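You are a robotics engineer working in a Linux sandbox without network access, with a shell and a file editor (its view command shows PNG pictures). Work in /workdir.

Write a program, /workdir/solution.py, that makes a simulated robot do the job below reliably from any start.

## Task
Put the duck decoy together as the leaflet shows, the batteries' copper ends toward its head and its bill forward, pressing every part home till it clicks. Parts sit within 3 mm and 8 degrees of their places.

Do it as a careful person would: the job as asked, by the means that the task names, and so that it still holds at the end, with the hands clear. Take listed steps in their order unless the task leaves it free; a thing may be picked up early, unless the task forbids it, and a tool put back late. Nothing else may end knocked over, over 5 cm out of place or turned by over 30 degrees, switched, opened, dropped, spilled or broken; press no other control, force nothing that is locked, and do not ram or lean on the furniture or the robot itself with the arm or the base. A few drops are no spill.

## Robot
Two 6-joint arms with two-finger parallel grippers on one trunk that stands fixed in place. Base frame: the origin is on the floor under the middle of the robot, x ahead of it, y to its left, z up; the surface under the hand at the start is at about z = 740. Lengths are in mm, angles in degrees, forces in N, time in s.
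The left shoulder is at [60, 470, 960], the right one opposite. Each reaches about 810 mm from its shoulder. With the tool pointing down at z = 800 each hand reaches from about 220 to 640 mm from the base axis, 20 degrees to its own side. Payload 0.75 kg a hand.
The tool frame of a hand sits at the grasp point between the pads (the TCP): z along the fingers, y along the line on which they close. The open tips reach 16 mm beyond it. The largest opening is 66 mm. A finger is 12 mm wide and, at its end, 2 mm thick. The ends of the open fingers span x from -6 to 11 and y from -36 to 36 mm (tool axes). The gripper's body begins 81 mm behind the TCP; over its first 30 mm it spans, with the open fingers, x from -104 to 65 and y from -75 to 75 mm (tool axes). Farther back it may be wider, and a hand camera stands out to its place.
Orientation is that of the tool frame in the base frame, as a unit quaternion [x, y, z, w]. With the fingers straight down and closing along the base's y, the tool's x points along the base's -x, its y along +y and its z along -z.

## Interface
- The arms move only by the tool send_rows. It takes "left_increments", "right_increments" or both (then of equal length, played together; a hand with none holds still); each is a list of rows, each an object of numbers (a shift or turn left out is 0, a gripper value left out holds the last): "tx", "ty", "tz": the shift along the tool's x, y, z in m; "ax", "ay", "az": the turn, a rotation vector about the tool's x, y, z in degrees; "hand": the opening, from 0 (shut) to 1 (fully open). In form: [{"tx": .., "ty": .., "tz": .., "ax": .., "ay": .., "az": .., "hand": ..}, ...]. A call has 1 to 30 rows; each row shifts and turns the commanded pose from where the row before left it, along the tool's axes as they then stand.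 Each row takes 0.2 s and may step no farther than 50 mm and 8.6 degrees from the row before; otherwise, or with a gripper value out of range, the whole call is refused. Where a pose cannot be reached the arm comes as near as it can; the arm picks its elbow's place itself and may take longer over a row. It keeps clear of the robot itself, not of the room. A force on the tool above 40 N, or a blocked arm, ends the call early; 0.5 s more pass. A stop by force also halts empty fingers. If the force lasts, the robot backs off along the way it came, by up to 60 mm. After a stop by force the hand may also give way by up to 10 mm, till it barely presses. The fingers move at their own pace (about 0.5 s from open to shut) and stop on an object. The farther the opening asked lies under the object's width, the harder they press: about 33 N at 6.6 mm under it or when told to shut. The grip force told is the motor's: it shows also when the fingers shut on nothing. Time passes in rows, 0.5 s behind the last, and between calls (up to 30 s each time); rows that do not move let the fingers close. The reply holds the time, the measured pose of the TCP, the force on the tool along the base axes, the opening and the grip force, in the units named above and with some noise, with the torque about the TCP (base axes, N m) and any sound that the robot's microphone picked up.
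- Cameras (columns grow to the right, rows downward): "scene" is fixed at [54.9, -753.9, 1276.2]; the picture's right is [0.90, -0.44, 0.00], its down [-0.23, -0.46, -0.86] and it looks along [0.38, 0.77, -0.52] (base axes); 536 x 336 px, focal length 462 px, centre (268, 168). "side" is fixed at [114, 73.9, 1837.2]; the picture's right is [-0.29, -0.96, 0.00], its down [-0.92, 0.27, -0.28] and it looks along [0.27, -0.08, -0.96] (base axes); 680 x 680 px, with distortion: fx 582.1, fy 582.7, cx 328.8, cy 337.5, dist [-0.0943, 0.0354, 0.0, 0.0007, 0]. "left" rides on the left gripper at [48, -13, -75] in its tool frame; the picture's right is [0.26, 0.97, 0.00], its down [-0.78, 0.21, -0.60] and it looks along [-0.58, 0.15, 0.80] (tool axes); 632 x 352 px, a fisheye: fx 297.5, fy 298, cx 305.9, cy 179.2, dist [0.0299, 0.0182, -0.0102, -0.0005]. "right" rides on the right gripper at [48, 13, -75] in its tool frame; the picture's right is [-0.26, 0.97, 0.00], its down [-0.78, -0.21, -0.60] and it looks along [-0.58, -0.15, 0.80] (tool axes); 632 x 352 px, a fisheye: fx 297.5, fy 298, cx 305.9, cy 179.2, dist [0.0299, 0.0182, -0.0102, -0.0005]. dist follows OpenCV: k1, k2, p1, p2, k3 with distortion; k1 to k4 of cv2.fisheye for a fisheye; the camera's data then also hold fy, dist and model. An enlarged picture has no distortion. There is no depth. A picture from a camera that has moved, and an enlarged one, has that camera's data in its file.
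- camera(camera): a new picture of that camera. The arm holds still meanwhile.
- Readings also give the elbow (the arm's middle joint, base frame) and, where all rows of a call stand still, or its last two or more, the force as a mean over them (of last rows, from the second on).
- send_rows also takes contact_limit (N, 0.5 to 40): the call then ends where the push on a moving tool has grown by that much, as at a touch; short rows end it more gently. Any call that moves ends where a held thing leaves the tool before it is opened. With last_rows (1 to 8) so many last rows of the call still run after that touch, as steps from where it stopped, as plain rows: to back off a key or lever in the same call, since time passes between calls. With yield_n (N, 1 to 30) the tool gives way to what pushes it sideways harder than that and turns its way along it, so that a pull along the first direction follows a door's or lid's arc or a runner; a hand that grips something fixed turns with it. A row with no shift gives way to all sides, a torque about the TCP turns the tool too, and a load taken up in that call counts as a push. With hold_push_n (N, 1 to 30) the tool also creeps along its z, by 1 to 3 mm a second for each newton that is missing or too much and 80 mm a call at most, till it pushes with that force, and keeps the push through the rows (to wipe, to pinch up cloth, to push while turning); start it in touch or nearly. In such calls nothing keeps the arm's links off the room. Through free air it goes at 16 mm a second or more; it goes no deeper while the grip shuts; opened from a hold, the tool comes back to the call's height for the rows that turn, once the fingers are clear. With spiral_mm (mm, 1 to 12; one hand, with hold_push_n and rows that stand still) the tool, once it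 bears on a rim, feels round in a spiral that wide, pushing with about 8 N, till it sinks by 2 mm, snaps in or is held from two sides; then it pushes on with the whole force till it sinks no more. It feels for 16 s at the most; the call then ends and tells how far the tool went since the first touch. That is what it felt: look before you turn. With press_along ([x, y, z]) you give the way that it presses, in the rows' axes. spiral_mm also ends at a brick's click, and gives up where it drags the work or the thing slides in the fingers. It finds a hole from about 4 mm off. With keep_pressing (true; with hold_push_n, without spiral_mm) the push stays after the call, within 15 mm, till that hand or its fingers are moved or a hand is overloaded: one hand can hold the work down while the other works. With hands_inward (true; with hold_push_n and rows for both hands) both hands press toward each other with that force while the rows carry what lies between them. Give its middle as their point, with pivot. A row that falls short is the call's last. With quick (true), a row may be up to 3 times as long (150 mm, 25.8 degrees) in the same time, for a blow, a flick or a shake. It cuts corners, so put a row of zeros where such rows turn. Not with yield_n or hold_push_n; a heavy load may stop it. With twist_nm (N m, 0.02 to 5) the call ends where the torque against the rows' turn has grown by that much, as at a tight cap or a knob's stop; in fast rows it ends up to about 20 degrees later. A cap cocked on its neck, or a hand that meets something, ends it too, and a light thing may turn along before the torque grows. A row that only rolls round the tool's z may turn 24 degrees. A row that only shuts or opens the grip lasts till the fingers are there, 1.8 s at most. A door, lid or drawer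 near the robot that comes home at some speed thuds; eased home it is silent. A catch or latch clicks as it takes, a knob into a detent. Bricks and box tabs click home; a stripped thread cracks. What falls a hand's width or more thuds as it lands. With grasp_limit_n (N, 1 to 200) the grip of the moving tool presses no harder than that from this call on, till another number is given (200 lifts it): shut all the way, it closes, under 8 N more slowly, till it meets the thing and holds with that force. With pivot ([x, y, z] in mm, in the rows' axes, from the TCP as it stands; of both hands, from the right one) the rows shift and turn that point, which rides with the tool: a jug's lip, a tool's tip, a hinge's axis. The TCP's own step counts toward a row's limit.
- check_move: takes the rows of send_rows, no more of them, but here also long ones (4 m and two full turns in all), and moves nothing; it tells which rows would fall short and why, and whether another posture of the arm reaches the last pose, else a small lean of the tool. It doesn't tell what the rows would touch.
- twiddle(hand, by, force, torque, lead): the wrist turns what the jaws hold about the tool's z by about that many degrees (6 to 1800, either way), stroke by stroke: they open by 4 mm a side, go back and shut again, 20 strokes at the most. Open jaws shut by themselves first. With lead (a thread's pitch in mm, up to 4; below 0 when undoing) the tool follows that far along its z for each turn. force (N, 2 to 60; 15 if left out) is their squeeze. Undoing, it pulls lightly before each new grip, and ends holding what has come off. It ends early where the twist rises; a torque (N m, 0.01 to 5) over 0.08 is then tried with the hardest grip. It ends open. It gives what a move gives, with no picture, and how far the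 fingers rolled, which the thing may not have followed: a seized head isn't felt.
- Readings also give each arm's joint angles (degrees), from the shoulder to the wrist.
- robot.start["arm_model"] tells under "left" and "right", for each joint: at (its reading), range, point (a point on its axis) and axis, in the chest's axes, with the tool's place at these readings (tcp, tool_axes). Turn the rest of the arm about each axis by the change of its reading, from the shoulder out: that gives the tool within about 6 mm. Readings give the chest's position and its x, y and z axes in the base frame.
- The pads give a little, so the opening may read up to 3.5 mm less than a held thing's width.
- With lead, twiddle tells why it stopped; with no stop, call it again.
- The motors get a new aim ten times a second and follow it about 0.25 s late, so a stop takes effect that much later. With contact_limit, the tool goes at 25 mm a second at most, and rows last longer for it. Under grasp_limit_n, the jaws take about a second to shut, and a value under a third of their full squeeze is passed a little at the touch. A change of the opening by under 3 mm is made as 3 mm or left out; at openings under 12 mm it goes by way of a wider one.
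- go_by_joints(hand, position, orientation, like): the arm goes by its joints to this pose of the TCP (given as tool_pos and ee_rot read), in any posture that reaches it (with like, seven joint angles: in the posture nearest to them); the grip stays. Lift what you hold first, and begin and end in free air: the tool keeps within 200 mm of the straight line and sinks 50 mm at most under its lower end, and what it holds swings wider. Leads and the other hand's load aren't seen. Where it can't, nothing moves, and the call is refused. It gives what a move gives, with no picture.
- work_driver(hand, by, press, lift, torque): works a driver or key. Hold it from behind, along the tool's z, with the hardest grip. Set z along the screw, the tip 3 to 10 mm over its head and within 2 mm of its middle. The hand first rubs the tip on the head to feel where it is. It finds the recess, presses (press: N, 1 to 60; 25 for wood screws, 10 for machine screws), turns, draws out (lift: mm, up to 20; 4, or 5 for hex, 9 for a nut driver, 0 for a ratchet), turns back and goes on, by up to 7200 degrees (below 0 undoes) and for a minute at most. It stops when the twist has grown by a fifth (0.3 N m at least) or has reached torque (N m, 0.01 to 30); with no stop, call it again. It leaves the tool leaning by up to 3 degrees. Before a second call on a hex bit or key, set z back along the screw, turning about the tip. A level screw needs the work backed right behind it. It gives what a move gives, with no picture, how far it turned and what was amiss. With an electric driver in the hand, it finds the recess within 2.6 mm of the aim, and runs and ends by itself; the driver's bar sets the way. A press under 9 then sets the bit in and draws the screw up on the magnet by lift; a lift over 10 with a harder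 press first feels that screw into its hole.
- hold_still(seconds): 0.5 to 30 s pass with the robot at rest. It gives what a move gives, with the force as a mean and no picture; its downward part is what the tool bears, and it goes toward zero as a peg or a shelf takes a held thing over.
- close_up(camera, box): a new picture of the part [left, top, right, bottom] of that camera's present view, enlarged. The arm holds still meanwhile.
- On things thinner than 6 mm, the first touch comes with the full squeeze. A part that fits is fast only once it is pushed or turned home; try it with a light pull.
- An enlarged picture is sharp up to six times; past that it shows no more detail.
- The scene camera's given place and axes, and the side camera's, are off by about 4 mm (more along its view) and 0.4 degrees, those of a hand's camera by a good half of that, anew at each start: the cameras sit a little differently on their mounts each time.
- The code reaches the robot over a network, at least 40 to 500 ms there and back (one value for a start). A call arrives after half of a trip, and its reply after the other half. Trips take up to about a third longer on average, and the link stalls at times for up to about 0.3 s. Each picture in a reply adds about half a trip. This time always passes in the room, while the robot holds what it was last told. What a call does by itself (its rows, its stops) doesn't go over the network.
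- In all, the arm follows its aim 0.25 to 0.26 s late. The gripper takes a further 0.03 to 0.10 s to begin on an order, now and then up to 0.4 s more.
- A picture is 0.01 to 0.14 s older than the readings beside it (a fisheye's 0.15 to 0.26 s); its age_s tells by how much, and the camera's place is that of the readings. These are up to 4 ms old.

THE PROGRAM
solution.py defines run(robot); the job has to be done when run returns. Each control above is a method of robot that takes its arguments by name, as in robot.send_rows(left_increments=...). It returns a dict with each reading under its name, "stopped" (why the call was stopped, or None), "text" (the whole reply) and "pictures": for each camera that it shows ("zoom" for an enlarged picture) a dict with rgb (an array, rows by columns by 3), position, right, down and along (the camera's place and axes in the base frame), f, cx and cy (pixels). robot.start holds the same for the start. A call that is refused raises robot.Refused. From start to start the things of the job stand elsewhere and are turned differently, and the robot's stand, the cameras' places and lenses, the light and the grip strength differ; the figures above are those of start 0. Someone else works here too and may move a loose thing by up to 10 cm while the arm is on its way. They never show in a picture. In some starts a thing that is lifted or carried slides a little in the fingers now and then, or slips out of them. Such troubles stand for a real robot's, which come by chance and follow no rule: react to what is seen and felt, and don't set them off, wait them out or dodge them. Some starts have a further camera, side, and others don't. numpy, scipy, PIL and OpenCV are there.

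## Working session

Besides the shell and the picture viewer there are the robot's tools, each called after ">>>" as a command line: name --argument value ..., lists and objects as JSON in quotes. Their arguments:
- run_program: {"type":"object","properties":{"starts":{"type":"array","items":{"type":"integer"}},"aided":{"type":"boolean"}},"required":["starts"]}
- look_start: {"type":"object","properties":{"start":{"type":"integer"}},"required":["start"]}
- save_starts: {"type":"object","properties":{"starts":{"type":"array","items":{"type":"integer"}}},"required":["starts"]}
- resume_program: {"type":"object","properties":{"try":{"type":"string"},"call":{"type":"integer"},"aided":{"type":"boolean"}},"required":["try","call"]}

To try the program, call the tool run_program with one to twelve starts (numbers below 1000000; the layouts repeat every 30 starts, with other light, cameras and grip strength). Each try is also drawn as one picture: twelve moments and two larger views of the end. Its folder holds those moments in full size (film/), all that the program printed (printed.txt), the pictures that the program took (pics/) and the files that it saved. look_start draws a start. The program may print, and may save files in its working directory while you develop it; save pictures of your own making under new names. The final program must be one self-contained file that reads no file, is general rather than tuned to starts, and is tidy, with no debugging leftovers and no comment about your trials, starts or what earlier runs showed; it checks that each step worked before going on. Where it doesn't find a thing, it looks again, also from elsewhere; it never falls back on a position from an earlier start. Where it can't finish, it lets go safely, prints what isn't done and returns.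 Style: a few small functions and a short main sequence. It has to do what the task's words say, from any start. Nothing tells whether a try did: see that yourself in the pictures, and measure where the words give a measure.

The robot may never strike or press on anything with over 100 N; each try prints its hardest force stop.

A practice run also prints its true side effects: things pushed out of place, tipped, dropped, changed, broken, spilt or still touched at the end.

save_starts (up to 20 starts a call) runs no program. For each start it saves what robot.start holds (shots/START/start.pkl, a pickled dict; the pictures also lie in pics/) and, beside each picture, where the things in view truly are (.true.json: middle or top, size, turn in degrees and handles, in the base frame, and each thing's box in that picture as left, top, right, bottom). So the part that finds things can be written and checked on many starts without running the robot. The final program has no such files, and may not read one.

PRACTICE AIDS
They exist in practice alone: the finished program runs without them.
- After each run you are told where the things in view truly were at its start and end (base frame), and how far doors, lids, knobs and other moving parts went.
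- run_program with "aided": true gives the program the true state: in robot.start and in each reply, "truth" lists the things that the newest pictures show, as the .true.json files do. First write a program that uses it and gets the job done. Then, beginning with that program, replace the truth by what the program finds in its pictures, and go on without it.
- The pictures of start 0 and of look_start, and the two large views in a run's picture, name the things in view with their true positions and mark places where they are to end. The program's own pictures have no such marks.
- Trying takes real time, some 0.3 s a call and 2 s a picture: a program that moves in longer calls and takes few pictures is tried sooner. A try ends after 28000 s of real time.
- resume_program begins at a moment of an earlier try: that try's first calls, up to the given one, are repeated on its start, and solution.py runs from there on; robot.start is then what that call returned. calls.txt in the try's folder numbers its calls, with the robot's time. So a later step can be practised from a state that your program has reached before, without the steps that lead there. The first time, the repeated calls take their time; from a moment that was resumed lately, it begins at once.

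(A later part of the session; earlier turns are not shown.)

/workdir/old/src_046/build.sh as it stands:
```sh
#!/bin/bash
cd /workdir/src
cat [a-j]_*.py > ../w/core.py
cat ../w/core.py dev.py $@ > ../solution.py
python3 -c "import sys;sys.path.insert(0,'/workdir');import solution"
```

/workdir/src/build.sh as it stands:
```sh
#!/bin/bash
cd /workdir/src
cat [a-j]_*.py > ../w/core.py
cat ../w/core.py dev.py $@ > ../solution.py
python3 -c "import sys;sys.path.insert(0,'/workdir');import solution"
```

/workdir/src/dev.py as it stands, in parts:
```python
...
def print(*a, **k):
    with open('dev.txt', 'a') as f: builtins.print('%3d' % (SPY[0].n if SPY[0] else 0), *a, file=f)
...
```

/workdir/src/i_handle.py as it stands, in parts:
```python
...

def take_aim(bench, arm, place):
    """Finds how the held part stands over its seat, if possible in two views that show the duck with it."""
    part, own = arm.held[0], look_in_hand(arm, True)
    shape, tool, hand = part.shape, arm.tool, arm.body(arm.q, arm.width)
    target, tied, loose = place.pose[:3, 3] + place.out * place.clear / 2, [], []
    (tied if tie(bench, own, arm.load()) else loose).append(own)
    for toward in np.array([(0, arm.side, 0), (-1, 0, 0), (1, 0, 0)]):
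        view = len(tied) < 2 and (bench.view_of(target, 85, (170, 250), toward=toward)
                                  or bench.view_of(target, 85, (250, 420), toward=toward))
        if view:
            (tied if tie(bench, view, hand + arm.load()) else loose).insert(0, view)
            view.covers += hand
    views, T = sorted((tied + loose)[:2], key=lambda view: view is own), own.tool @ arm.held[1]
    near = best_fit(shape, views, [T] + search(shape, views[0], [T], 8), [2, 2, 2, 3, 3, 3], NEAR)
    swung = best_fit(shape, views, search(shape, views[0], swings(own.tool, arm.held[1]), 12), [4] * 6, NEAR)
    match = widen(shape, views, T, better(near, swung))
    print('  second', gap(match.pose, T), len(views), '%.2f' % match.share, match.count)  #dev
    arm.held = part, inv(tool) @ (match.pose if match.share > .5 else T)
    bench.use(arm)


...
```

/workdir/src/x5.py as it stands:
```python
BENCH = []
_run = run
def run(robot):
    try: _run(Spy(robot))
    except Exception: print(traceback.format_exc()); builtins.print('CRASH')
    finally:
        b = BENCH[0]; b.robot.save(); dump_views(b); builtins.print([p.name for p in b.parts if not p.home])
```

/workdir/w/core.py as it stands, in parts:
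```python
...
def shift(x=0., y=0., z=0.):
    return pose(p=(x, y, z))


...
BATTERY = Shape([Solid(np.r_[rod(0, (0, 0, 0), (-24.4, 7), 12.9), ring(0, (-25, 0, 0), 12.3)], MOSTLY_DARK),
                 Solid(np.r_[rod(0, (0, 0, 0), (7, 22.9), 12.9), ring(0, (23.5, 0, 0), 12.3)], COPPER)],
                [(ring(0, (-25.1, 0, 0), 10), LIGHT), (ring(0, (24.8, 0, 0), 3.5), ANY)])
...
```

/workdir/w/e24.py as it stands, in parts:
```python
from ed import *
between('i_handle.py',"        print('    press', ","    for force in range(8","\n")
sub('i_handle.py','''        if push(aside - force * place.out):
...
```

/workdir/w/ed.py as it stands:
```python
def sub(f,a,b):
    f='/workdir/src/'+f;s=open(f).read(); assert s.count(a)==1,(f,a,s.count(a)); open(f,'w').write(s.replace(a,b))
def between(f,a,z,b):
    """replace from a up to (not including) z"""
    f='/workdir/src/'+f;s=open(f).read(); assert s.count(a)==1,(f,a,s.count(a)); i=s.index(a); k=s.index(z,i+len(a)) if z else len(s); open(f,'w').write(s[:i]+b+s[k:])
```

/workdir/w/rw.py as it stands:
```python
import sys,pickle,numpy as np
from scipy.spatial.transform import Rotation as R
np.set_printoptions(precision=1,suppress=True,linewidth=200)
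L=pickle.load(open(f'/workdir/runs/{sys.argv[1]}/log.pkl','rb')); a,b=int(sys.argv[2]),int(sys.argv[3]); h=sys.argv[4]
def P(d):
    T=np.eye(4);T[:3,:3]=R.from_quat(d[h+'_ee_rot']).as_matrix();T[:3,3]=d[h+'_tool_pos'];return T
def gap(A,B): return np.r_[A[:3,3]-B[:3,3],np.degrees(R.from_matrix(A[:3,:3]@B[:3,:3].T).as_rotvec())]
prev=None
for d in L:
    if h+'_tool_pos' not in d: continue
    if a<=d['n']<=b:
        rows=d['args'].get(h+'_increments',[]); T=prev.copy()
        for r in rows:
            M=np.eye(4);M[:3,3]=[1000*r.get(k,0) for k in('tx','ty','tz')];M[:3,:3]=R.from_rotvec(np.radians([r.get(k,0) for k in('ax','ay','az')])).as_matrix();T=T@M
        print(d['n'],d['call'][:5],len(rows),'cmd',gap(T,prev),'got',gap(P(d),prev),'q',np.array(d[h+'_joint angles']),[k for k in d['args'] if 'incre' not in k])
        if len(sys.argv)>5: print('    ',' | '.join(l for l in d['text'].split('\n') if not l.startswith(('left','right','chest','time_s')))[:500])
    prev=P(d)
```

View /workdir/w/cp.png

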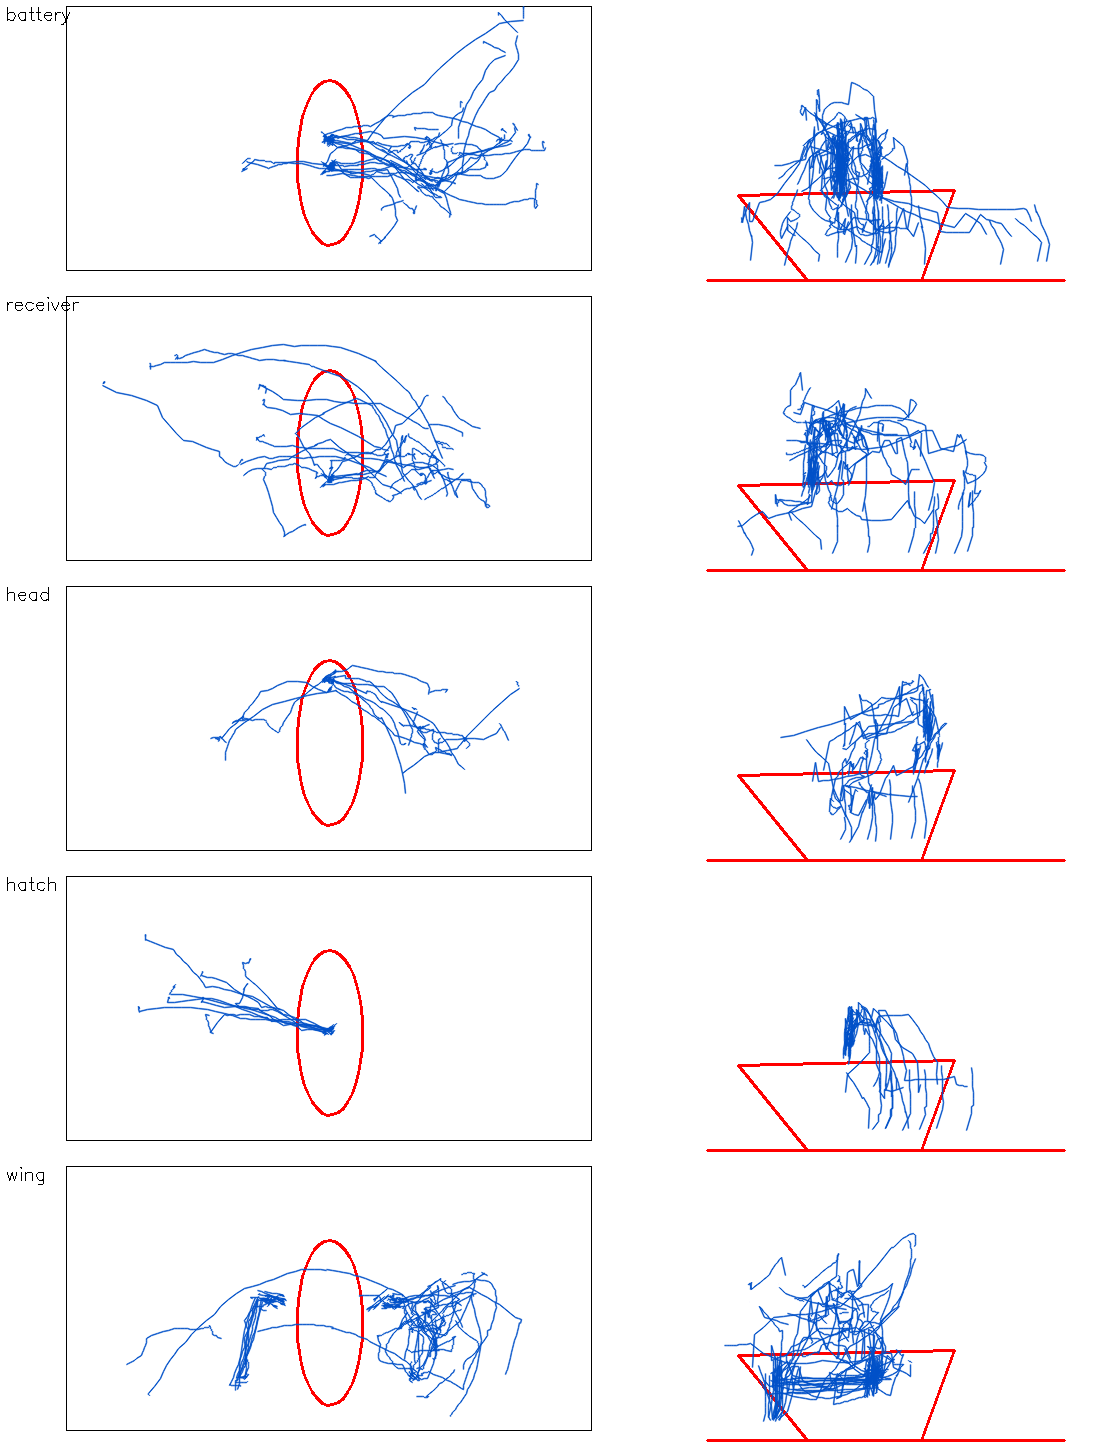

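```bash
cd /workdir/runs; for t in 036 037 038 039 042 044 045 048; do echo $t $(for d in ${t}_start*; do grep -c "battery caught" $d/dev.txt; done) '| straight' $(cat ${t}_start*/dev.txt | grep -c "cannot go straight"); done; awk '$1>=128 && $1<=316' 048_start130/dev.txt | grep -v "settle\|survey\|blob\|near\|opened\|back" | sed 's/  */ /g' | cut -c1-170 | head -120
```

```text
036 0 0 0 0 1 0 0 0 | straight 0
037 0 1 0 0 0 0 0 0 | straight 1
038 4 0 0 0 0 0 0 0 | straight 0
039 0 0 1 0 0 0 0 0 | straight 0
042 0 1 0 0 0 0 0 0 | straight 1
044 1 0 1 0 0 0 0 1 | straight 0
045 0 2 0 0 0 0 0 0 | straight 0
048 0 5 0 1 0 0 0 3 | straight 3
128 battery 5 held L26[ 0. -0. -1.] [470.3 97.5 847. ]
134 in hand [-0.1 0.2 -0.1 -0. -0.1 0.1] 0.95 101 slid [-0.1 0.2 -0.2 -0.4 -0.3 0.2] 0.96 101
134 duck [ 0.2 0.3 0.1 -0. 0.1 0.1] 0.83 355
137 duck [-0.1 0.3 -0.3 -0.1 -0.1 -0.1] 0.89 457
137 wide [-0.5 -0.2 -1.3 -4.7 0.1 0.7] 0.80 198 False
137 second [-0.5 -0.2 -1.4 -0.7 0. 0.7] 2 0.77 197
142 above [ 0.4 0.3 0.5 -0.2 0.1 0.4] F [-0.2 0.8 -0.3]
143 in 18 [ 0.4 -0.5 4. -0.1 -0.3 0.2] F [-1.4 1.8 6.8] 24.9 False
143 the battery caught on its way in
145 battery 3 held L26[ 0. 0. -1.] [470.3 97.5 847. ]
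148 in hand [ 0.2 -0.4 -0.3 0. 0.1 -0.1] 0.89 100 slid [ 0.8 -0.5 -1.4 -0.2 0.2 0.5] 0.97 100
148 duck [ 0.2 0.4 -0.1 -0. 0.1 0.1] 0.84 364
151 duck [ 0.3 0.7 0.5 -0.1 -0.1 -0.2] 0.86 541
151 wide [-0.2 -0.2 -0.5 6.9 0.6 -0.1] 0.69 181 False
151 second [ 0.3 0. 0.3 0.7 -0.7 0.4] 2 0.66 182
154 above [-0. -0.8 -1.6 0.1 0.1 0. ] F [ 0.5 -1.5 1.1]
155 in 18 [-1.7 -0.7 -1.1 -0.2 0.3 0.1] F [ 0.2 -1.6 1.5] 24.9 False
156 in 13 [-2. -1.6 -0.3 -0.4 0.2 0.1] F [-2.1 -2.1 2.3] 24.9 False
157 in 8 [-2.6 -2.3 2.2 -0.5 0.3 0. ] F [-9.7 5.2 -0.1] 24.9 False
158 in 3 [-2.9 0.3 -2.1 -0. 0.5 0.1] F [-4.3 1.6 0.5] 24.9 False
159 in -2 [-3. -0.2 3.2 -0.3 0.5 0.1] F [-16. 12.7 4. ] 24.9 False
160 ** snap None []
160 press 8 [-2.9 -0.1 -0.1 -0.1 0.3 0.2] F [ 3.2 -3.2 15.2] 24.9 True [0. 0. 0.]
162 ** pop None []
164 poke left [-0. -0. -1.]
168 wide [ 2.1 0.1 -0.3 -19. 0.2 -0.7] 0.81 213 False
168 look battery [ 2.1 0.1 -0.2 0.9 0.2 -0.9] 0.79 213
170 at grasp [ 0.4 -0.6 -0.5 -0.1 -0.1 -0.2] [ 1.5 -1. 1.2]
171 ** snap None []
171 press 8 [ 0.1 0.1 -0.1 0. -0.1 0. ] F [ 1.6 -0.9 14.8] 0.0 True [0. 0. 0.]
176 wide [-1.2 0.4 -0.2 10.9 0.1 -0.6] 0.81 203 False
176 look battery [-1.2 0.3 -0.2 0.9 0.2 -0.7] 0.78 203
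176 STATE s1 call 176 time 431.2 real 493
177 battery 34 R50[ 0.6 0.6 -0.6] L26[ 0.2 -1. -0.2] L26[ 0. 0. -1.] [ 697.3 -202.3 749.8]
184 look battery [-0.4 1.7 -0. -1.3 1. 0.8] 0.96 252
189 at grasp [-0.5 -0.8 0.8 0.1 0.1 -0.3] [-5.4 -2.1 2.7]
190 width 50.8 50 [ 0.6 1. 1. 0.1 -0.1 -0.1] [-1.5 -0.9 1.7]
192 in hand [-2.9 -0.9 3.1 -7.5 0.3 1. ] 0.89 129 slid [-2.9 -1. 3.2 -7.1 1.5 1. ] 0.89 129
193 battery 19 held L26[ 0. -0.8 -0.6] L26[ 0. 0. -1.] [ 399.5 -126.9 880.3]
196 in hand [-0. 0.5 0.3 0.3 -1.1 -1.7] 0.71 126 slid [ 0. 0.4 0.3 0.7 5.9 -2.2] 0.74 126
196 wide [ -0.3 0.9 -0.5 -59.9 1.4 -0.1] 0.83 119 False
200 look battery [-0.7 -1.3 2.9 -1.9 2.3 1.8] 0.98 184
206 at grasp [-0.2 0.6 -0.3 -0.1 -0.1 0.2] [-3.2 4. 0.7]
207 width 25.1 26 [-0.3 -0.3 0.1 -0.2 -0.1 0.2] [-3.1 5. 1.2]
212 in hand [-0.4 -0.8 -1.2 1. -1. 0.3] 0.88 110 slid [-0.4 -0.8 -1.2 0.4 -1. 0.3] 0.88 111
213 battery 4 held L26[ 0. -0. -1.] [417.4 97.2 847. ]
219 in hand [-0.1 -0.1 0. 0. 0. 0.1] 0.77 111 slid [-0. 0.3 -0.1 0.1 -0. -1. ] 0.88 101
219 wide [-0. -0.3 0.1 2.5 0. 1.1] 0.87 101 False
219 duck [-0.1 0.1 0.2 -0.1 0. 0.1] 0.92 213
222 duck [-0.1 0.6 -0.3 -0.2 0.1 -0. ] 0.92 337
222 second [ 0.4 -0.4 0.2 2. 0.2 1.5] 2 0.80 193
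226 above [-0.2 0.1 -0.7 -0. -0.1 0.2] F [ 3.1 -3.9 0.1]
227 in 18 [ 0.8 -1.3 7.5 -0.5 -0.3 0.3] F [-3.6 1.4 8.6] 25.1 False
227 the battery caught on its way in
229 battery 6 held L26[ 0. -0.1 -1. ] [417.4 97.2 847. ]
232 in hand [-0.4 -0.1 -0.1 0. 0.3 0.1] 0.90 101 slid [-0.3 -0.2 -0.2 0.2 1.6 0.1] 0.92 101
232 duck [ 0. 0.3 -0.1 -0. 0. 0.1] 0.89 220
235 duck [ 0.2 0.7 -0.2 -0.1 0. -0.1] 0.92 385
235 wide [-0.3 0.1 -1.4 -1.7 -2.6 -1. ] 0.73 193 False
235 second [-0.6 -0.2 -1.1 -0.5 -1. 0.3] 2 0.73 187
238 above [-0.1 0.2 -0.1 -0.3 -0. -0.3] F [0. 1.5 1.2]
239 in 18 [ 1.2 -1.6 5.4 -0.6 -0.4 -0.1] F [-0.5 0. 7.5] 25.1 False
239 the battery caught on its way in
241 battery 6 held L26[-0. -0. -1.] [417.4 97.2 847. ]
244 in hand [ 0.5 -0.4 0. -0. 0. 0. ] 0.65 101 slid [ 0.8 -0.6 -1.5 0.2 4.9 -0. ] 0.88 104
244 duck [ 0.1 0.3 0. -0.1 0. 0.1] 0.90 213
247 duck [ 0.2 0.6 -0.3 -0.1 0.1 -0.1] 0.91 382
247 wide [-1. -0.3 -1.6 3.7 0.7 0.8] 0.72 198 False
247 second [-0.9 -0.4 -1.7 -0.5 0.6 0.5] 2 0.69 196
250 above [-0.5 0.3 0.3 -0. -0.3 0.1] F [-4.1 2.7 -1.1]
251 in 18 [ 1.1 -0.9 6.6 -0.4 -0.3 0.3] F [-1.2 2. 8.3] 25.1 False
251 the battery caught on its way in
253 battery 5 held L26[-0.1 -0. -1. ] [417.4 97.2 847. ]
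256 in hand [-0.1 -0.3 -0.2 0. 0.1 0.1] 0.67 101 slid [ 1.1 -0.6 -1.8 -0.3 2.1 0.7] 0.96 105
256 duck [-0. 0.2 0. -0.1 0. 0.1] 0.94 195
259 duck [-0.6 -0.1 0.4 -0.2 -0.1 -0.2] 0.83 422
259 wide [ -0.5 -0.5 -1.2 -29.5 -0.2 -0.4] 0.72 217 False
259 second [-0.5 -0.4 -1.3 0.4 -0.4 0.7] 2 0.73 207
262 above [-0.8 -0.1 -1.6 0.2 0.2 0.1] F [0. 0.2 1.1]
263 in 18 [-1.2 0.2 2.9 0.1 0.2 0.1] F [-4.7 2.4 7.5] 24.9 False
263 the battery caught on its way in
279 battery 15 L26[ 0. 0.1 -1. ] L26[ 0. 0. -1.] [420.5 260.9 750.7]
283 look battery [ 0.2 -0.5 0.4 2.3 1.7 -0. ] 0.98 261
286 at grasp [-0.2 -0.2 0.2 0.2 -0.1 -0.1] [0.8 0.4 1.6]
287 width 25.1 26 [-0.4 0.1 -0.4 0.1 0.1 -0. ] [ 1.6 -0.9 8.8]
289 in hand [-0.4 -0.7 -0.2 0.2 0. 0.2] 0.98 125 slid [-0.4 -0.7 -0.2 0.1 -0. 0.2] 0.98 125
290 battery 4 held L26[-0. 0. -1.] [417.4 97.2 847. ]
293 in hand [ 0. 0.2 -0. -0. -0. 0.2] 0.81 123 slid [-0. -0.3 -0.1 1.4 -0.6 -0.2] 0.81 135
293 duck [ 0.1 -0.7 0.3 0.1 0. 0. ] 0.88 322
296 duck [ 0.1 0.7 -0. -0.1 0.1 -0.1] 0.85 350
296 wide [ 0.5 -0.1 -0.2 15.9 -1.2 1. ] 0.72 233 False
296 second [ 0.5 0.4 -0.3 -0.9 -1.2 0.4] 2 0.70 220
302 above [-0.1 -0.2 2.1 -0.2 0. 0. ] F [ 1.9 -2.6 -0.5]
303 in 18 [ 0.5 -0.1 0.7 0.1 0. 0.1] F [ 0.8 -0.9 0.8] 25.1 False
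304 in 13 [ 0.5 -0.5 0.5 0.1 -0. 0.1] F [ 1.4 -1.1 0.1] 25.1 False
305 in 8 [ 0.2 -0. 0.7 0.1 -0. 0.2] F [ 1.4 -1.3 1. ] 25.1 False
306 in 3 [ 0.1 -0.2 0.8 0.1 -0. 0.1] F [ 1.7 -1. 0.6] 25.1 False
307 in -2 [ 0.7 0.1 2.2 0.1 -0. 0.2] F [1.4 0.7 8.1] 25.1 False
308 press 8 [ 0.4 0.3 -1.4 -0.1 0.1 0.1] F [ 2.9 -2.4 9.8] 25.3 False [0. 0. 0.]
309 press 14 [ 0. 0.5 -2.5 -0. 0.1 0.1] F [ 2.3 -1.5 11.1] 25.3 False [ 0. -0. 0.]
310 ** snap None []
310 press 20 [ 0.2 0.6 -3.1 0.2 -0. 0.1] F [ 3.8 -3.9 20.3] 25.1 True [ 0. -0. 0.]
316 wide [-3.2 -1.3 6.4 -2.3 3.5 0.2] 0.81 274 True
316 look battery [-3.2 -1.3 6.4 -2.3 3.5 0.2] 0.81 274
316 STATE s2 call 316 time 735.8 real 784
```

```bash
cd /workdir/w; cat > bc.py <<'E'
import sys,glob,re,numpy as np
S={0:[],1:[]}
for t in sys.argv[1:]:
  for f in sorted(glob.glob(f'/workdir/runs/{t}_start*/dev.txt')):
    k=None;rec=[];last=None;hand='';caught=False;press=None;own=None
    for l in open(f):
        l=re.sub(r' +',' ',l.replace('[ ','[').replace('[ ','[')).strip()
        m=re.match(r'\d+ STATE s(\d)',l)
        if m:
            if k in(0,1):
                if caught: print(f.split('/')[3],'b%d'%(k+1),*rec)
                if press is not None: S[k].append((hand,press))
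            k=int(m[1]);rec=[];caught=False;press=None
        if k not in(0,1): continue
        m=re.match(r'\d+ battery \d+ held ([LR])26\[([^\]]*)\] \[',l)
        if m: hand=m[1]
        m=re.match(r'\d+ in (-?\d+) \[([^\]]*)\]',l)
        if m: g=np.array(m[2].split(),float);last=(int(m[1])+g[2],g[0]);press=g[0]
        if 'battery caught' in l: caught=True;rec.append('%s h%.1f x%.1f |'%(hand,*last))
        if 'snap' in l and last: rec.append('snap x%.1f'%last[1])
for k in S:
    for h in 'LR':
        x=np.array([p for a,p in S[k] if a==h]); print('battery',k+1,h,len(x),'x at the bottom: mean %.2f sd %.2f'%(x.mean(),x.std()),np.sort(x)[[0,1,2,-3,-2,-1]])
E
python bc.py 036 037 038 039 042 044 045 048; awk '$1>=376 && $1<=400' ../runs/048_start130/dev.txt | grep -v "settle\|survey\|blob\|near" | sed 's/  */ /g' | cut -c1-170; python rw.py 048_start130 384 394 left
```

```text
036_start69 b2 L h21.2 x0.5 | snap x0.4
037_start72 b1 L h21.5 x0.0 | snap x0.4 snap x0.4
038_start80 b2 L h22.4 x-1.5 | L h23.4 x0.2 | L h21.7 x-0.3 | L h25.1 x0.1 | snap x-0.3
039_start90 b2 R h12.6 x0.2 | snap x-0.7
042_start101 b2 L h23.3 x-0.9 | snap x-1.0
044_start102 b1 L h20.9 x0.0 | snap x-0.7
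044_start104 b2 L h22.4 x-0.9 | snap x0.3
044_start109 b2 L h23.7 x1.2 | snap x1.4
045_start111 b2 L h23.4 x-0.9 | L h22.7 x-0.9 | snap x-0.6
048_start130 b1 L h22.0 x0.4 | snap x-3.0 snap x-3.0
048_start130 b2 L h25.5 x0.8 | L h23.4 x1.2 | L h24.6 x1.1 | L h20.9 x-1.2 | snap x0.7
048_start132 b1 L h22.8 x-0.3 | snap x-0.2
048_start136 b2 L h23.9 x0.2 | L h23.5 x0.3 | L h23.5 x0.7 | snap x-1.8
battery 1 L 43 x at the bottom: mean -0.84 sd 0.83 [-3.  -2.4 -2.4  0.4  0.4  0.5]
battery 1 R 21 x at the bottom: mean -0.44 sd 0.66 [-1.4 -1.3 -1.3  0.4  0.7  0.7]
battery 2 L 40 x at the bottom: mean -0.02 sd 0.83 [-1.9 -1.8 -1.3  1.4  1.5  1.7]
battery 2 R 24 x at the bottom: mean 0.18 sd 0.67 [-1.  -0.7 -0.7  1.   1.1  1.6]
379 above [ 0.5 0.2 0.6 -0.1 0.1 -0. ] F [-2.4 1.5 0.6]
380 in 5 [-1.2 0.6 -1.7 0.5 -0.1 -0.4] F [ 0. -1.2 -0.1] 24.9 False
381 in -2 [-1. 0.5 5. 0.1 0.3 -0.1] F [ 1.6 -0.6 10.2] 24.9 False
382 press 8 [-1.3 0.5 2.4 -0.1 0.4 0.2] F [ 4.2 -3.3 17.1] 24.9 False [0. 0. 0.]
383 press 14 [-1.6 0.6 2.2 -0.1 0.3 0.1] F [ 1.7 -0.5 20.6] 24.9 False [0. 0. 0.]
384 ** snap None []
384 press 20 [-1.3 0.8 1.1 -0.2 0.1 0.2] F [ 7.6 -7.4 22.2] 24.9 True [ 0. -0. 0.]
386 opened [-0. 0.3 0.7]
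387 back [ 1.1 -0.1 -8.3]
387 the left arm cannot go straight on from here
389 back [ 0.6 -0.2 -8. ]
389 the left arm cannot go straight on from here
390 look receiver [ 1.5 0.2 1.1 -0.6 1.5 0.5] 0.98 130
390 STATE s3 call 390 time 914.9 real 943
392 back [ 0.2 -1. -8.1]
392 the left arm cannot go straight on from here
392 hatch 2 L47[-0. -0. -1.] L47[-0. 0. -1.] [481.5 397.5 743.3]
396 look hatch [ 0.8 0.5 0.3 1.8 -2.2 0. ] 0.95 674
399 at grasp [-0.6 1.3 0.2 0.3 -0. -0.4] [ 1.3 -0.7 1. ]
400 width 46.9 47 [-1.3 1.5 -0.9 0.3 0.1 -0.3] [ 2.3 -0.3 7.9]
384 send_ 2 cmd [-0.3  1.2 -5.7  0.5  0.1  0. ] got [ 0.2  0.2 -1.1 -0.1 -0.3  0.1] q [  42.    55.1    0.    46.1   21.3  107.5 -140.5] []
385 send_ 6 cmd [ 3.5 -6.1 32.1 -3.1 -1.8 -0. ] got [-0.1 -0.4  0.1  0.3 -0.1 -0.2] q [  42.1   55.3    0.    45.7   21.1  107.7 -140.3] []
386 send_ 2 cmd [0. 0. 0. 0. 0. 0.] got [ 0.   0.3  0.7  0.1 -0.   0.1] q [  42.1   55.3    0.    45.6   21.1  107.9 -140.2] []
387 send_ 3 cmd [ 4.3  0.5 -1.9  0.8  0.9  0.4] got [ 5.8 -0.1  6.   0.  -0.   0.1] q [  41.8   56.4    0.    42.3   21.1  110.  -139.6] []
388 hold_ 0 cmd [0. 0. 0. 0. 0. 0.] got [-0.1  0.3  0.2  0.1  0.1 -0. ] q [  41.8   56.4    0.    42.3   21.1  110.2 -139.6] ['seconds']
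389 send_ 3 cmd [5.6 0.3 6.2 0.1 0.1 0.1] got [ 5.2  0.   6.1  0.   0.  -0.3] q [  41.5   57.7    0.    38.6   21.2  112.7 -139.1] []
391 hold_ 0 cmd [0. 0. 0. 0. 0. 0.] got [ 0.6  0.2 -0.3 -0.  -0.   0.3] q [  41.4   57.8    0.    38.4   21.2  112.7 -139.1] ['seconds']
392 send_ 3 cmd [ 5.7  0.2  5.8  0.  -0.   0. ] got [ 4.9  0.8  6.4  0.1  0.  -0.1] q [  41.1   59.     0.    34.9   21.4  115.1 -138.5] []
393 send_ 2 cmd [0. 0. 0. 0. 0. 0.] got [-0.2 -1.8  0.3 -0.6  0.1 -0. ] q [  41.    59.2    0.    34.5   21.8  115.  -138.6] []
394 go_by 0 cmd [0. 0. 0. 0. 0. 0.] got [ 0.  -0.1  0.   0.1  0.1 -0. ] q [  41.    59.3    0.    34.3   21.9  115.2 -138.6] ['hand', 'position', 'like', 'orientation']
```

```bash
cd /workdir/w; python - <<'E'
from ed import *
sub('i_handle.py','''    take_aim(bench, arm, place)
    seated =''','''    take_aim(bench, arm, place)
    if part.shape is BATTERY:  # its gap is tight: each time it has caught, the aim changes a little along it
        place = place._replace(pose=place.pose @ shift(x=(0, -1.5, 1, -2.5)[(part.misses - part.misses_at_grasp) % 4]))
    seated =''')
E
cd ../src; ./build.sh x5.py; awk 'length>120' [a-j]_*.py | grep -v '#dev'; echo built
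```

```text
built
```

>>> run_program --starts '[130,136,137,138,139,140,141,142]'

```text
start 130: the program ran to its end; ended at 1964 s after 814 calls; force stops 1, the hardest at 87 N; side effects: none; picture: runs/049_start130/film.png
truly, at the start (base frame, mm): decoy battery middle [689.0, -205.0, 753.0], turned -32.0 degrees; decoy battery middle [432.0, -180.0, 753.0], turned -60.0 degrees; remote receiver middle [454.0, 217.0, 747.0], turned 111.0 degrees; battery hatch middle [480.0, 395.0, 752.0], turned -34.0 degrees; duck head middle [440.0, -69.0, 759.0], turned 89.0 degrees; decoy wing middle [316.0, 340.0, 759.0], turned 0.0 degrees; decoy wing middle [316.0, -150.0, 759.0], turned 180.0 degrees
truly, at the end (base frame, mm): decoy battery middle [411.0, 95.0, 849.0], turned 0.0 degrees; decoy battery middle [463.0, 95.0, 849.0], turned -1.0 degrees; remote receiver middle [366.0, 95.0, 844.0], turned -180.0 degrees; battery hatch middle [423.0, 95.0, 873.0], turned 180.0 degrees; duck head middle [556.0, 95.0, 891.0], turned 0.0 degrees; decoy wing middle [460.0, 277.0, 824.0], turned 0.0 degrees; decoy wing middle [460.0, -87.0, 824.0], turned 0.0 degrees; brown fuse middle [323.0, -515.0, 762.0], turned 0.0 degrees; yellow fuse middle [363.0, -515.0, 762.0], turned 0.0 degrees; green fuse middle [403.0, -515.0, 762.0], turned 0.0 degrees; orange fuse middle [443.0, -515.0, 762.0], turned 0.0 degrees; scrap tray middle [423.0, 733.0, 755.0], turned -90.0 degrees; red fuse middle [483.0, -515.0, 762.0], turned 0.0 degrees; white fuse middle [523.0, -515.0, 762.0], turned 0.0 degrees; fuse block lid middle [550.0, -720.0, 767.0], turned -90.0 degrees
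[]

start 136: the program ran to its end; ended at 1225 s after 531 calls; force stops 0; side effects: none; picture: runs/049_start136/film.png
truly, at the start (base frame, mm): decoy battery middle [465.0, -277.0, 753.0], turned 171.0 degrees; decoy battery middle [521.0, -116.0, 753.0], turned -110.0 degrees; remote receiver middle [584.0, 372.0, 747.0], turned -95.0 degrees; battery hatch middle [546.0, 245.0, 752.0], turned 90.0 degrees; duck head middle [434.0, 232.0, 759.0], turned -131.0 degrees; decoy wing middle [316.0, 340.0, 759.0], turned 0.0 degrees; decoy wing middle [316.0, -150.0, 759.0], turned 180.0 degrees
truly, at the end (base frame, mm): decoy battery middle [411.0, 95.0, 849.0], turned -1.0 degrees; decoy battery middle [463.0, 95.0, 849.0], turned 1.0 degrees; remote receiver middle [366.0, 95.0, 844.0], turned 0.0 degrees; battery hatch middle [423.0, 95.0, 873.0], turned 0.0 degrees; duck head middle [555.0, 95.0, 891.0], turned 1.0 degrees; decoy wing middle [460.0, 277.0, 824.0], turned 0.0 degrees; decoy wing middle [460.0, -87.0, 824.0], turned 0.0 degrees; brown fuse middle [323.0, -515.0, 762.0], turned 0.0 degrees; yellow fuse middle [363.0, -515.0, 762.0], turned 0.0 degrees; green fuse middle [403.0, -515.0, 762.0], turned 0.0 degrees; orange fuse middle [443.0, -515.0, 762.0], turned 0.0 degrees; scrap tray middle [423.0, 733.0, 755.0], turned -90.0 degrees; red fuse middle [483.0, -515.0, 762.0], turned 0.0 degrees; white fuse middle [523.0, -515.0, 762.0], turned 0.0 degrees; fuse block lid middle [550.0, -720.0, 767.0], turned -90.0 degrees; blue fuse middle [563.0, -515.0, 762.0], turned 0.0 degrees
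[]

start 137: the program ran to its end; ended at 1686 s after 733 calls; force stops 1, the hardest at 40 N; side effects: none; picture: runs/049_start137/film.png
truly, at the start (base frame, mm): decoy battery middle [467.0, -271.0, 753.0], turned 16.0 degrees; decoy battery middle [432.0, -332.0, 753.0], turned 177.0 degrees; remote receiver middle [649.0, 206.0, 747.0], turned -144.0 degrees; battery hatch middle [511.0, 45.0, 752.0], turned -3.0 degrees; duck head middle [577.0, -412.0, 763.0], turned 65.0 degrees; decoy wing middle [316.0, 140.0, 759.0], turned 0.0 degrees; decoy wing middle [316.0, -350.0, 759.0], turned 180.0 degrees
truly, at the end (base frame, mm): decoy battery middle [411.0, -105.0, 849.0], turned 0.0 degrees; decoy battery middle [463.0, -105.0, 849.0], turned 0.0 degrees; remote receiver middle [366.0, -105.0, 844.0], turned -179.0 degrees; battery hatch middle [423.0, -105.0, 873.0], turned 180.0 degrees; duck head middle [555.0, -107.0, 891.0], turned -1.0 degrees; decoy wing middle [460.0, 77.0, 824.0], turned 0.0 degrees; decoy wing middle [460.0, -287.0, 824.0], turned 0.0 degrees; brown fuse middle [323.0, -715.0, 762.0], turned 0.0 degrees; yellow fuse middle [363.0, -715.0, 762.0], turned 0.0 degrees; green fuse middle [403.0, -715.0, 762.0], turned 0.0 degrees; scrap tray middle [423.0, 533.0, 755.0], turned -90.0 degrees; orange fuse middle [443.0, -715.0, 762.0], turned 0.0 degrees; red fuse middle [483.0, -715.0, 762.0], turned 0.0 degrees; white fuse middle [523.0, -715.0, 762.0], turned 0.0 degrees
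[]

start 138: the program ran to its end; ended at 994 s after 455 calls; force stops 0; side effects: none; picture: runs/049_start138/film.png
truly, at the start (base frame, mm): decoy battery middle [364.0, -470.0, 753.0], turned 172.0 degrees; decoy battery middle [422.0, -384.0, 753.0], turned 18.0 degrees; remote receiver middle [515.0, 275.0, 747.0], turned -99.0 degrees; battery hatch middle [452.0, 71.0, 752.0], turned 72.0 degrees; duck head middle [422.0, -267.0, 759.0], turned -61.0 degrees; decoy wing middle [266.0, 140.0, 759.0], turned 0.0 degrees; decoy wing middle [266.0, -350.0, 759.0], turned 180.0 degrees; duck decoy leaflet middle [677.0, -105.0, 873.0], turned -90.0 degrees
truly, at the end (base frame, mm): decoy battery middle [413.0, -105.0, 849.0], turned 1.0 degrees; decoy battery middle [361.0, -105.0, 849.0], turned -1.0 degrees; remote receiver middle [316.0, -105.0, 844.0], turned 179.0 degrees; battery hatch middle [373.0, -105.0, 873.0], turned 0.0 degrees; duck head middle [504.0, -105.0, 891.0], turned 0.0 degrees; decoy wing middle [410.0, 77.0, 824.0], turned 0.0 degrees; decoy wing middle [410.0, -287.0, 824.0], turned 0.0 degrees; brown fuse middle [273.0, -715.0, 762.0], turned 0.0 degrees; yellow fuse middle [313.0, -715.0, 762.0], turned 0.0 degrees; green fuse middle [353.0, -715.0, 762.0], turned 0.0 degrees; orange fuse middle [393.0, -715.0, 762.0], turned 0.0 degrees; scrap tray middle [373.0, 533.0, 755.0], turned -90.0 degrees; red fuse middle [433.0, -715.0, 762.0], turned 0.0 degrees; white fuse middle [473.0, -715.0, 762.0], turned 0.0 degrees; blue fuse middle [513.0, -715.0, 762.0], turned 0.0 degrees
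[]

start 139: the program ran to its end; ended at 1083 s after 507 calls; force stops 0; side effects: none; picture: runs/049_start139/film.png
truly, at the start (base frame, mm): decoy battery middle [431.0, -54.0, 753.0], turned 123.0 degrees; decoy battery middle [719.0, -239.0, 753.0], turned 31.0 degrees; remote receiver middle [540.0, 383.0, 747.0], turned 166.0 degrees; battery hatch middle [655.0, 461.0, 752.0], turned -109.0 degrees; duck head middle [518.0, 218.0, 759.0], turned -159.0 degrees; decoy wing middle [316.0, 340.0, 759.0], turned 0.0 degrees; decoy wing middle [316.0, -150.0, 759.0], turned 180.0 degrees
truly, at the end (base frame, mm): decoy battery middle [463.0, 95.0, 849.0], turned 0.0 degrees; decoy battery middle [411.0, 95.0, 849.0], turned 0.0 degrees; remote receiver middle [366.0, 95.0, 844.0], turned 0.0 degrees; battery hatch middle [423.0, 95.0, 873.0], turned 180.0 degrees; duck head middle [555.0, 94.0, 891.0], turned 0.0 degrees; decoy wing middle [460.0, 277.0, 824.0], turned 0.0 degrees; decoy wing middle [460.0, -87.0, 824.0], turned 0.0 degrees; brown fuse middle [323.0, -515.0, 762.0], turned 0.0 degrees; yellow fuse middle [363.0, -515.0, 762.0], turned 0.0 degrees; green fuse middle [403.0, -515.0, 762.0], turned 0.0 degrees; orange fuse middle [443.0, -515.0, 762.0], turned 0.0 degrees; scrap tray middle [423.0, 733.0, 755.0], turned -90.0 degrees; red fuse middle [483.0, -515.0, 762.0], turned 0.0 degrees; white fuse middle [523.0, -515.0, 762.0], turned 0.0 degrees; fuse block lid middle [550.0, -720.0, 767.0], turned -90.0 degrees
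[]

start 140: the program ran to its end; ended at 1249 s after 582 calls; force stops 0; side effects: none; picture: runs/049_start140/film.png
truly, at the start (base frame, mm): decoy battery middle [604.0, -201.0, 755.0], turned -170.0 degrees; decoy battery middle [418.0, -139.0, 753.0], turned -29.0 degrees; remote receiver middle [536.0, 409.0, 747.0], turned -88.0 degrees; battery hatch middle [473.0, 239.0, 752.0], turned -157.0 degrees; duck head middle [554.0, -308.0, 759.0], turned -163.0 degrees; decoy wing middle [316.0, 340.0, 759.0], turned 0.0 degrees; decoy wing middle [316.0, -150.0, 759.0], turned -180.0 degrees; brown fuse middle [323.0, -515.0, 762.0], turned 0.0 degrees; yellow fuse middle [363.0, -515.0, 762.0], turned 0.0 degrees; green fuse middle [403.0, -515.0, 762.0], turned 0.0 degrees; fuse block lid middle [550.0, -720.0, 767.0], turned -90.0 degrees; orange fuse middle [443.0, -515.0, 762.0], turned 0.0 degrees; red fuse middle [483.0, -515.0, 762.0], turned 0.0 degrees; white fuse middle [523.0, -515.0, 762.0], turned 0.0 degrees; blue fuse middle [563.0, -515.0, 762.0], turned 0.0 degrees; fuse block leaflet middle [735.0, -720.0, 873.0], turned -90.0 degrees
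truly, at the end (base frame, mm): decoy battery middle [463.0, 95.0, 849.0], turned 1.0 degrees; decoy battery middle [411.0, 95.0, 849.0], turned 0.0 degrees; remote receiver middle [366.0, 95.0, 844.0], turned 0.0 degrees; battery hatch middle [423.0, 95.0, 873.0], turned 0.0 degrees; duck head middle [555.0, 95.0, 891.0], turned 0.0 degrees; decoy wing middle [460.0, 277.0, 824.0], turned 0.0 degrees; decoy wing middle [460.0, -87.0, 824.0], turned 0.0 degrees; brown fuse middle [323.0, -515.0, 762.0], turned 0.0 degrees; yellow fuse middle [363.0, -515.0, 762.0], turned 0.0 degrees; green fuse middle [403.0, -515.0, 762.0], turned 0.0 degrees; orange fuse middle [443.0, -515.0, 762.0], turned 0.0 degrees; red fuse middle [483.0, -515.0, 762.0], turned 0.0 degrees; scrap tray middle [423.0, 733.0, 755.0], turned -90.0 degrees; white fuse middle [523.0, -515.0, 762.0], turned 0.0 degrees; fuse block lid middle [550.0, -720.0, 767.0], turned -90.0 degrees; blue fuse middle [563.0, -515.0, 762.0], turned 0.0 degrees
[]

start 141: the program ran to its end; ended at 1101 s after 535 calls; force stops 0; side effects: none; picture: runs/049_start141/film.png
truly, at the start (base frame, mm): decoy battery middle [517.0, 139.0, 753.0], turned 3.0 degrees; decoy battery middle [541.0, 7.0, 753.0], turned -156.0 degrees; remote receiver middle [532.0, 369.0, 747.0], turned 93.0 degrees; battery hatch middle [549.0, 631.0, 752.0], turned 110.0 degrees; duck head middle [518.0, -150.0, 759.0], turned -135.0 degrees; decoy wing middle [366.0, 490.0, 759.0], turned 0.0 degrees; decoy wing middle [366.0, 0.0, 759.0], turned 180.0 degrees; brown fuse middle [373.0, -365.0, 762.0], turned 0.0 degrees; yellow fuse middle [413.0, -365.0, 762.0], turned 0.0 degrees; green fuse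 middle [453.0, -365.0, 762.0], turned 0.0 degrees; red fuse middle [533.0, -365.0, 762.0], turned 0.0 degrees; white fuse middle [573.0, -365.0, 762.0], turned 0.0 degrees
truly, at the end (base frame, mm): decoy battery middle [461.0, 245.0, 849.0], turned 0.0 degrees; decoy battery middle [513.0, 245.0, 849.0], turned 1.0 degrees; remote receiver middle [416.0, 245.0, 844.0], turned 0.0 degrees; battery hatch middle [473.0, 245.0, 873.0], turned 0.0 degrees; duck head middle [605.0, 246.0, 891.0], turned 0.0 degrees; decoy wing middle [510.0, 427.0, 824.0], turned 0.0 degrees; decoy wing middle [510.0, 63.0, 824.0], turned 0.0 degrees; brown fuse middle [373.0, -365.0, 762.0], turned 0.0 degrees; yellow fuse middle [413.0, -365.0, 762.0], turned 0.0 degrees; green fuse middle [453.0, -365.0, 762.0], turned 0.0 degrees
[]

start 142: the program ran to its end; ended at 1000 s after 459 calls; force stops 0; side effects: none; picture: runs/049_start142/film.png
truly, at the start (base frame, mm): decoy battery middle [670.0, -449.0, 753.0], turned -77.0 degrees; decoy battery middle [455.0, -165.0, 753.0], turned 174.0 degrees; remote receiver middle [584.0, 237.0, 747.0], turned -170.0 degrees; battery hatch middle [510.0, 80.0, 752.0], turned 153.0 degrees; duck head middle [500.0, -405.0, 759.0], turned -179.0 degrees; decoy wing middle [366.0, 190.0, 759.0], turned 0.0 degrees; decoy wing middle [366.0, -300.0, 759.0], turned 180.0 degrees; yellow fuse middle [413.0, -665.0, 762.0], turned 0.0 degrees; green fuse middle [453.0, -665.0, 762.0], turned 0.0 degrees; brown fuse middle [373.0, -665.0, 762.0], turned 0.0 degrees; orange fuse middle [493.0, -665.0, 762.0], turned 0.0 degrees; red fuse middle [533.0, -665.0, 762.0], turned 0.0 degrees; white fuse middle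 [573.0, -665.0, 762.0], turned 0.0 degrees; duck decoy leaflet middle [750.0, 4.0, 873.0], turned -86.0 degrees; blue fuse middle [613.0, -665.0, 762.0], turned 0.0 degrees
truly, at the end (base frame, mm): decoy battery middle [461.0, -55.0, 849.0], turned 0.0 degrees; decoy battery middle [513.0, -55.0, 849.0], turned 0.0 degrees; remote receiver middle [416.0, -55.0, 844.0], turned 0.0 degrees; battery hatch middle [473.0, -55.0, 873.0], turned 180.0 degrees; duck head middle [603.0, -56.0, 892.0], turned 0.0 degrees; decoy wing middle [510.0, 127.0, 824.0], turned 0.0 degrees; decoy wing middle [510.0, -237.0, 824.0], turned 0.0 degrees; brown fuse middle [373.0, -665.0, 762.0], turned 0.0 degrees; yellow fuse middle [413.0, -665.0, 762.0], turned 0.0 degrees; green fuse middle [453.0, -665.0, 762.0], turned 0.0 degrees; orange fuse middle [493.0, -665.0, 762.0], turned 0.0 degrees; scrap tray middle [473.0, 583.0, 755.0], turned -90.0 degrees; red fuse middle [533.0, -665.0, 762.0], turned 0.0 degrees; white fuse middle [573.0, -665.0, 762.0], turned 0.0 degrees
[]
```

```bash
cd /workdir/w; python sm.py 049 | cut -c1-1300; python slips.py 049 | cut -c1-160; grep -n "force" ../runs/049_start13[07]/dev.txt | cut -c1-260
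```

```text
049_start130  | s0:133 TR50 HL26 I snap>  | s1:186 TR50 HL26 I [234 battery caught on its way in] I snap>8  | s2:255 TL26 HR25 HL26 I [320 left arm : held thing left tool; comma] TL14 w0.0/14@338 [341 fingers missed receiver] TL14 [356 left arm : force on tool passed its li] TL14 w0.0/14@368 [371 fingers missed receiver] V381 TL14 w0.0/14@407 [410 fingers missed receiver] TL14 HR14 HL26 [455 receiver is not as it was seen before] V470 TR14 HL26 I f poke snap>20  | s3:550 TL47 I poke snap>20  | s4:598 TR35 HL41 I f poke snap>26  | s5:676 TL15 I f snap>14  | s6:719 TR15 HL4 HR15 I f f snap>20  | calls 814 real 1992 s robot 1963.9
049_start136  | s0:87 TR26 HL26 I snap>8  | s1:144 TR50 HL26 I [189 battery caught on its way in] I snap>8  | s2:213 TL26 w0.0/26@221 [224 fingers missed receiver] V228 TL26 HR14 HL26 I f [293 receiver caught on its way in] I f poke snap>14  | s3:330 TL47 I f snap>14  | s4:363 TL35 I f poke snap>20  | s5:410 TL15 I f snap>26 f  | s6:445 TR15 HL4 HR4 [487 wing is not as it was seen before] HR15 I snap> f  | calls 531 real 1311 s robot 1225.2
049_start137  | s0:104 TR26 [109 battery is not where it should be] V113 TR50 HL26 HR26 I snap>  | s1:201 TR26 I snap>8  | s2:232 TL25 [239 receiver is not as it was seen before] TL25 HR26 HL25 HR26 I snap>8  | s3:337 TL47 I f f [369 hatch caught on its way in] I f f [386 hatch caught on its way in] I [398 hatch caught on its way in] I f [414 hatch caught on its way in] V427 TL47 I f [458 hatch caught on its way in] I f poke snap>20  | s4:499 TR35 HL35 I I f f [566 head caught on its way in] I poke snap>14  | s5:608 TL15 I f snap>20 f  | s6:652 TR15 HL4 HR15 I snap> f  | calls 733 real 1858 s robot 1686.4
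049_start138  | s0:85 TR26 I snap>  | s1:119 TR26 I snap>8  | s2:153 TL25 HR26 I snap>14  | s3:208 TL47 I f poke snap>14  | s4:262 TR15 HL35 I f poke snap>14  | s5:334 TL15 I f snap>20  | s6:376 TR15 HL4 HR15 I snap>26 f  | calls 455 real 1065 s robot 993.9
049_start139  | s0:104 TR50 HL26 I snap>14  | s1:161 TR26 HL26 I snap>20  | s2:218 TL26 HR25 HL26 I f poke snap>14  | s3:303 TL47 I f poke snap>14  | s4:348 TL35 I poke snap>20  | s5:395 TL15 I f snap>14  | s6:428 TR15 HL4 HR15 I f snap>20  | calls 507 real 1139 s robot 1083.1
049_start140  | s0:165 TR26 HL26 I snap>14  | s1:227 TR50 HL26 I snap>8  | s2:283 TL26 HR25 HL26 I snap>14 f  | s3:351 TL47 I snap>14  | s4:386 TR35 HL41 I f poke snap>20  | s5:460 TL15 I f snap>20  | s6:500 TR15 HL4 HR15 I f snap>26 f  | calls 582 real 1306 s robot 1248.6
049_start141  | s0:101 TR26 HL26 I snap>  | s1:154 TL50 [159 battery is not as it was seen before] TL50 HR26 HL26 I snap>8  | s2:231 TL26 HR25 HL26 I f snap>8  | s3:302 TL47 I snap>14  | s4:338 TR35 HL41 I f poke snap>20  | s5:417 TL15 [423 wing is not as it was seen before] TL15 I f snap>14  | s6:462 TL15 HR4 HL15 I f snap>14  | calls 535 real 1181 s robot 1101.4
049_start142  | s0:86 TR26 I snap>  | s1:124 TR26 I snap> pop None 151 poke snap>8  | s2:166 TL25 HR26 I f snap>14  | s3:224 TL47 I poke snap>14  | s4:273 TR35 HL35 I f poke snap>20  | s5:348 TL15 I snap>26 f  | s6:387 TR15 HL4 HR15 I snap> f  | calls 459 real 1049 s robot 1000.1
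049_start130 319 receiver left row 7 / 7 v 52 at [368.  96. 880.] z [-0.3  0.  -1. ] -> [  4.   1. -31.]
../runs/049_start130/dev.txt:189:355       ** None stopped in row 1 (left hand): the force on the tool passed its limit a []
../runs/049_start130/dev.txt:190:356 the left arm was stopped: stopped in row 1 (left hand): the force on the tool passed its limit at 87 N (the readings are from after the stop); the commanded pose is now the measured one
../runs/049_start137/dev.txt:352:561       ** None stopped in row 3 (left hand): the force on the tool passed its limit a [[0.7, -0.5, -1.4]]
```

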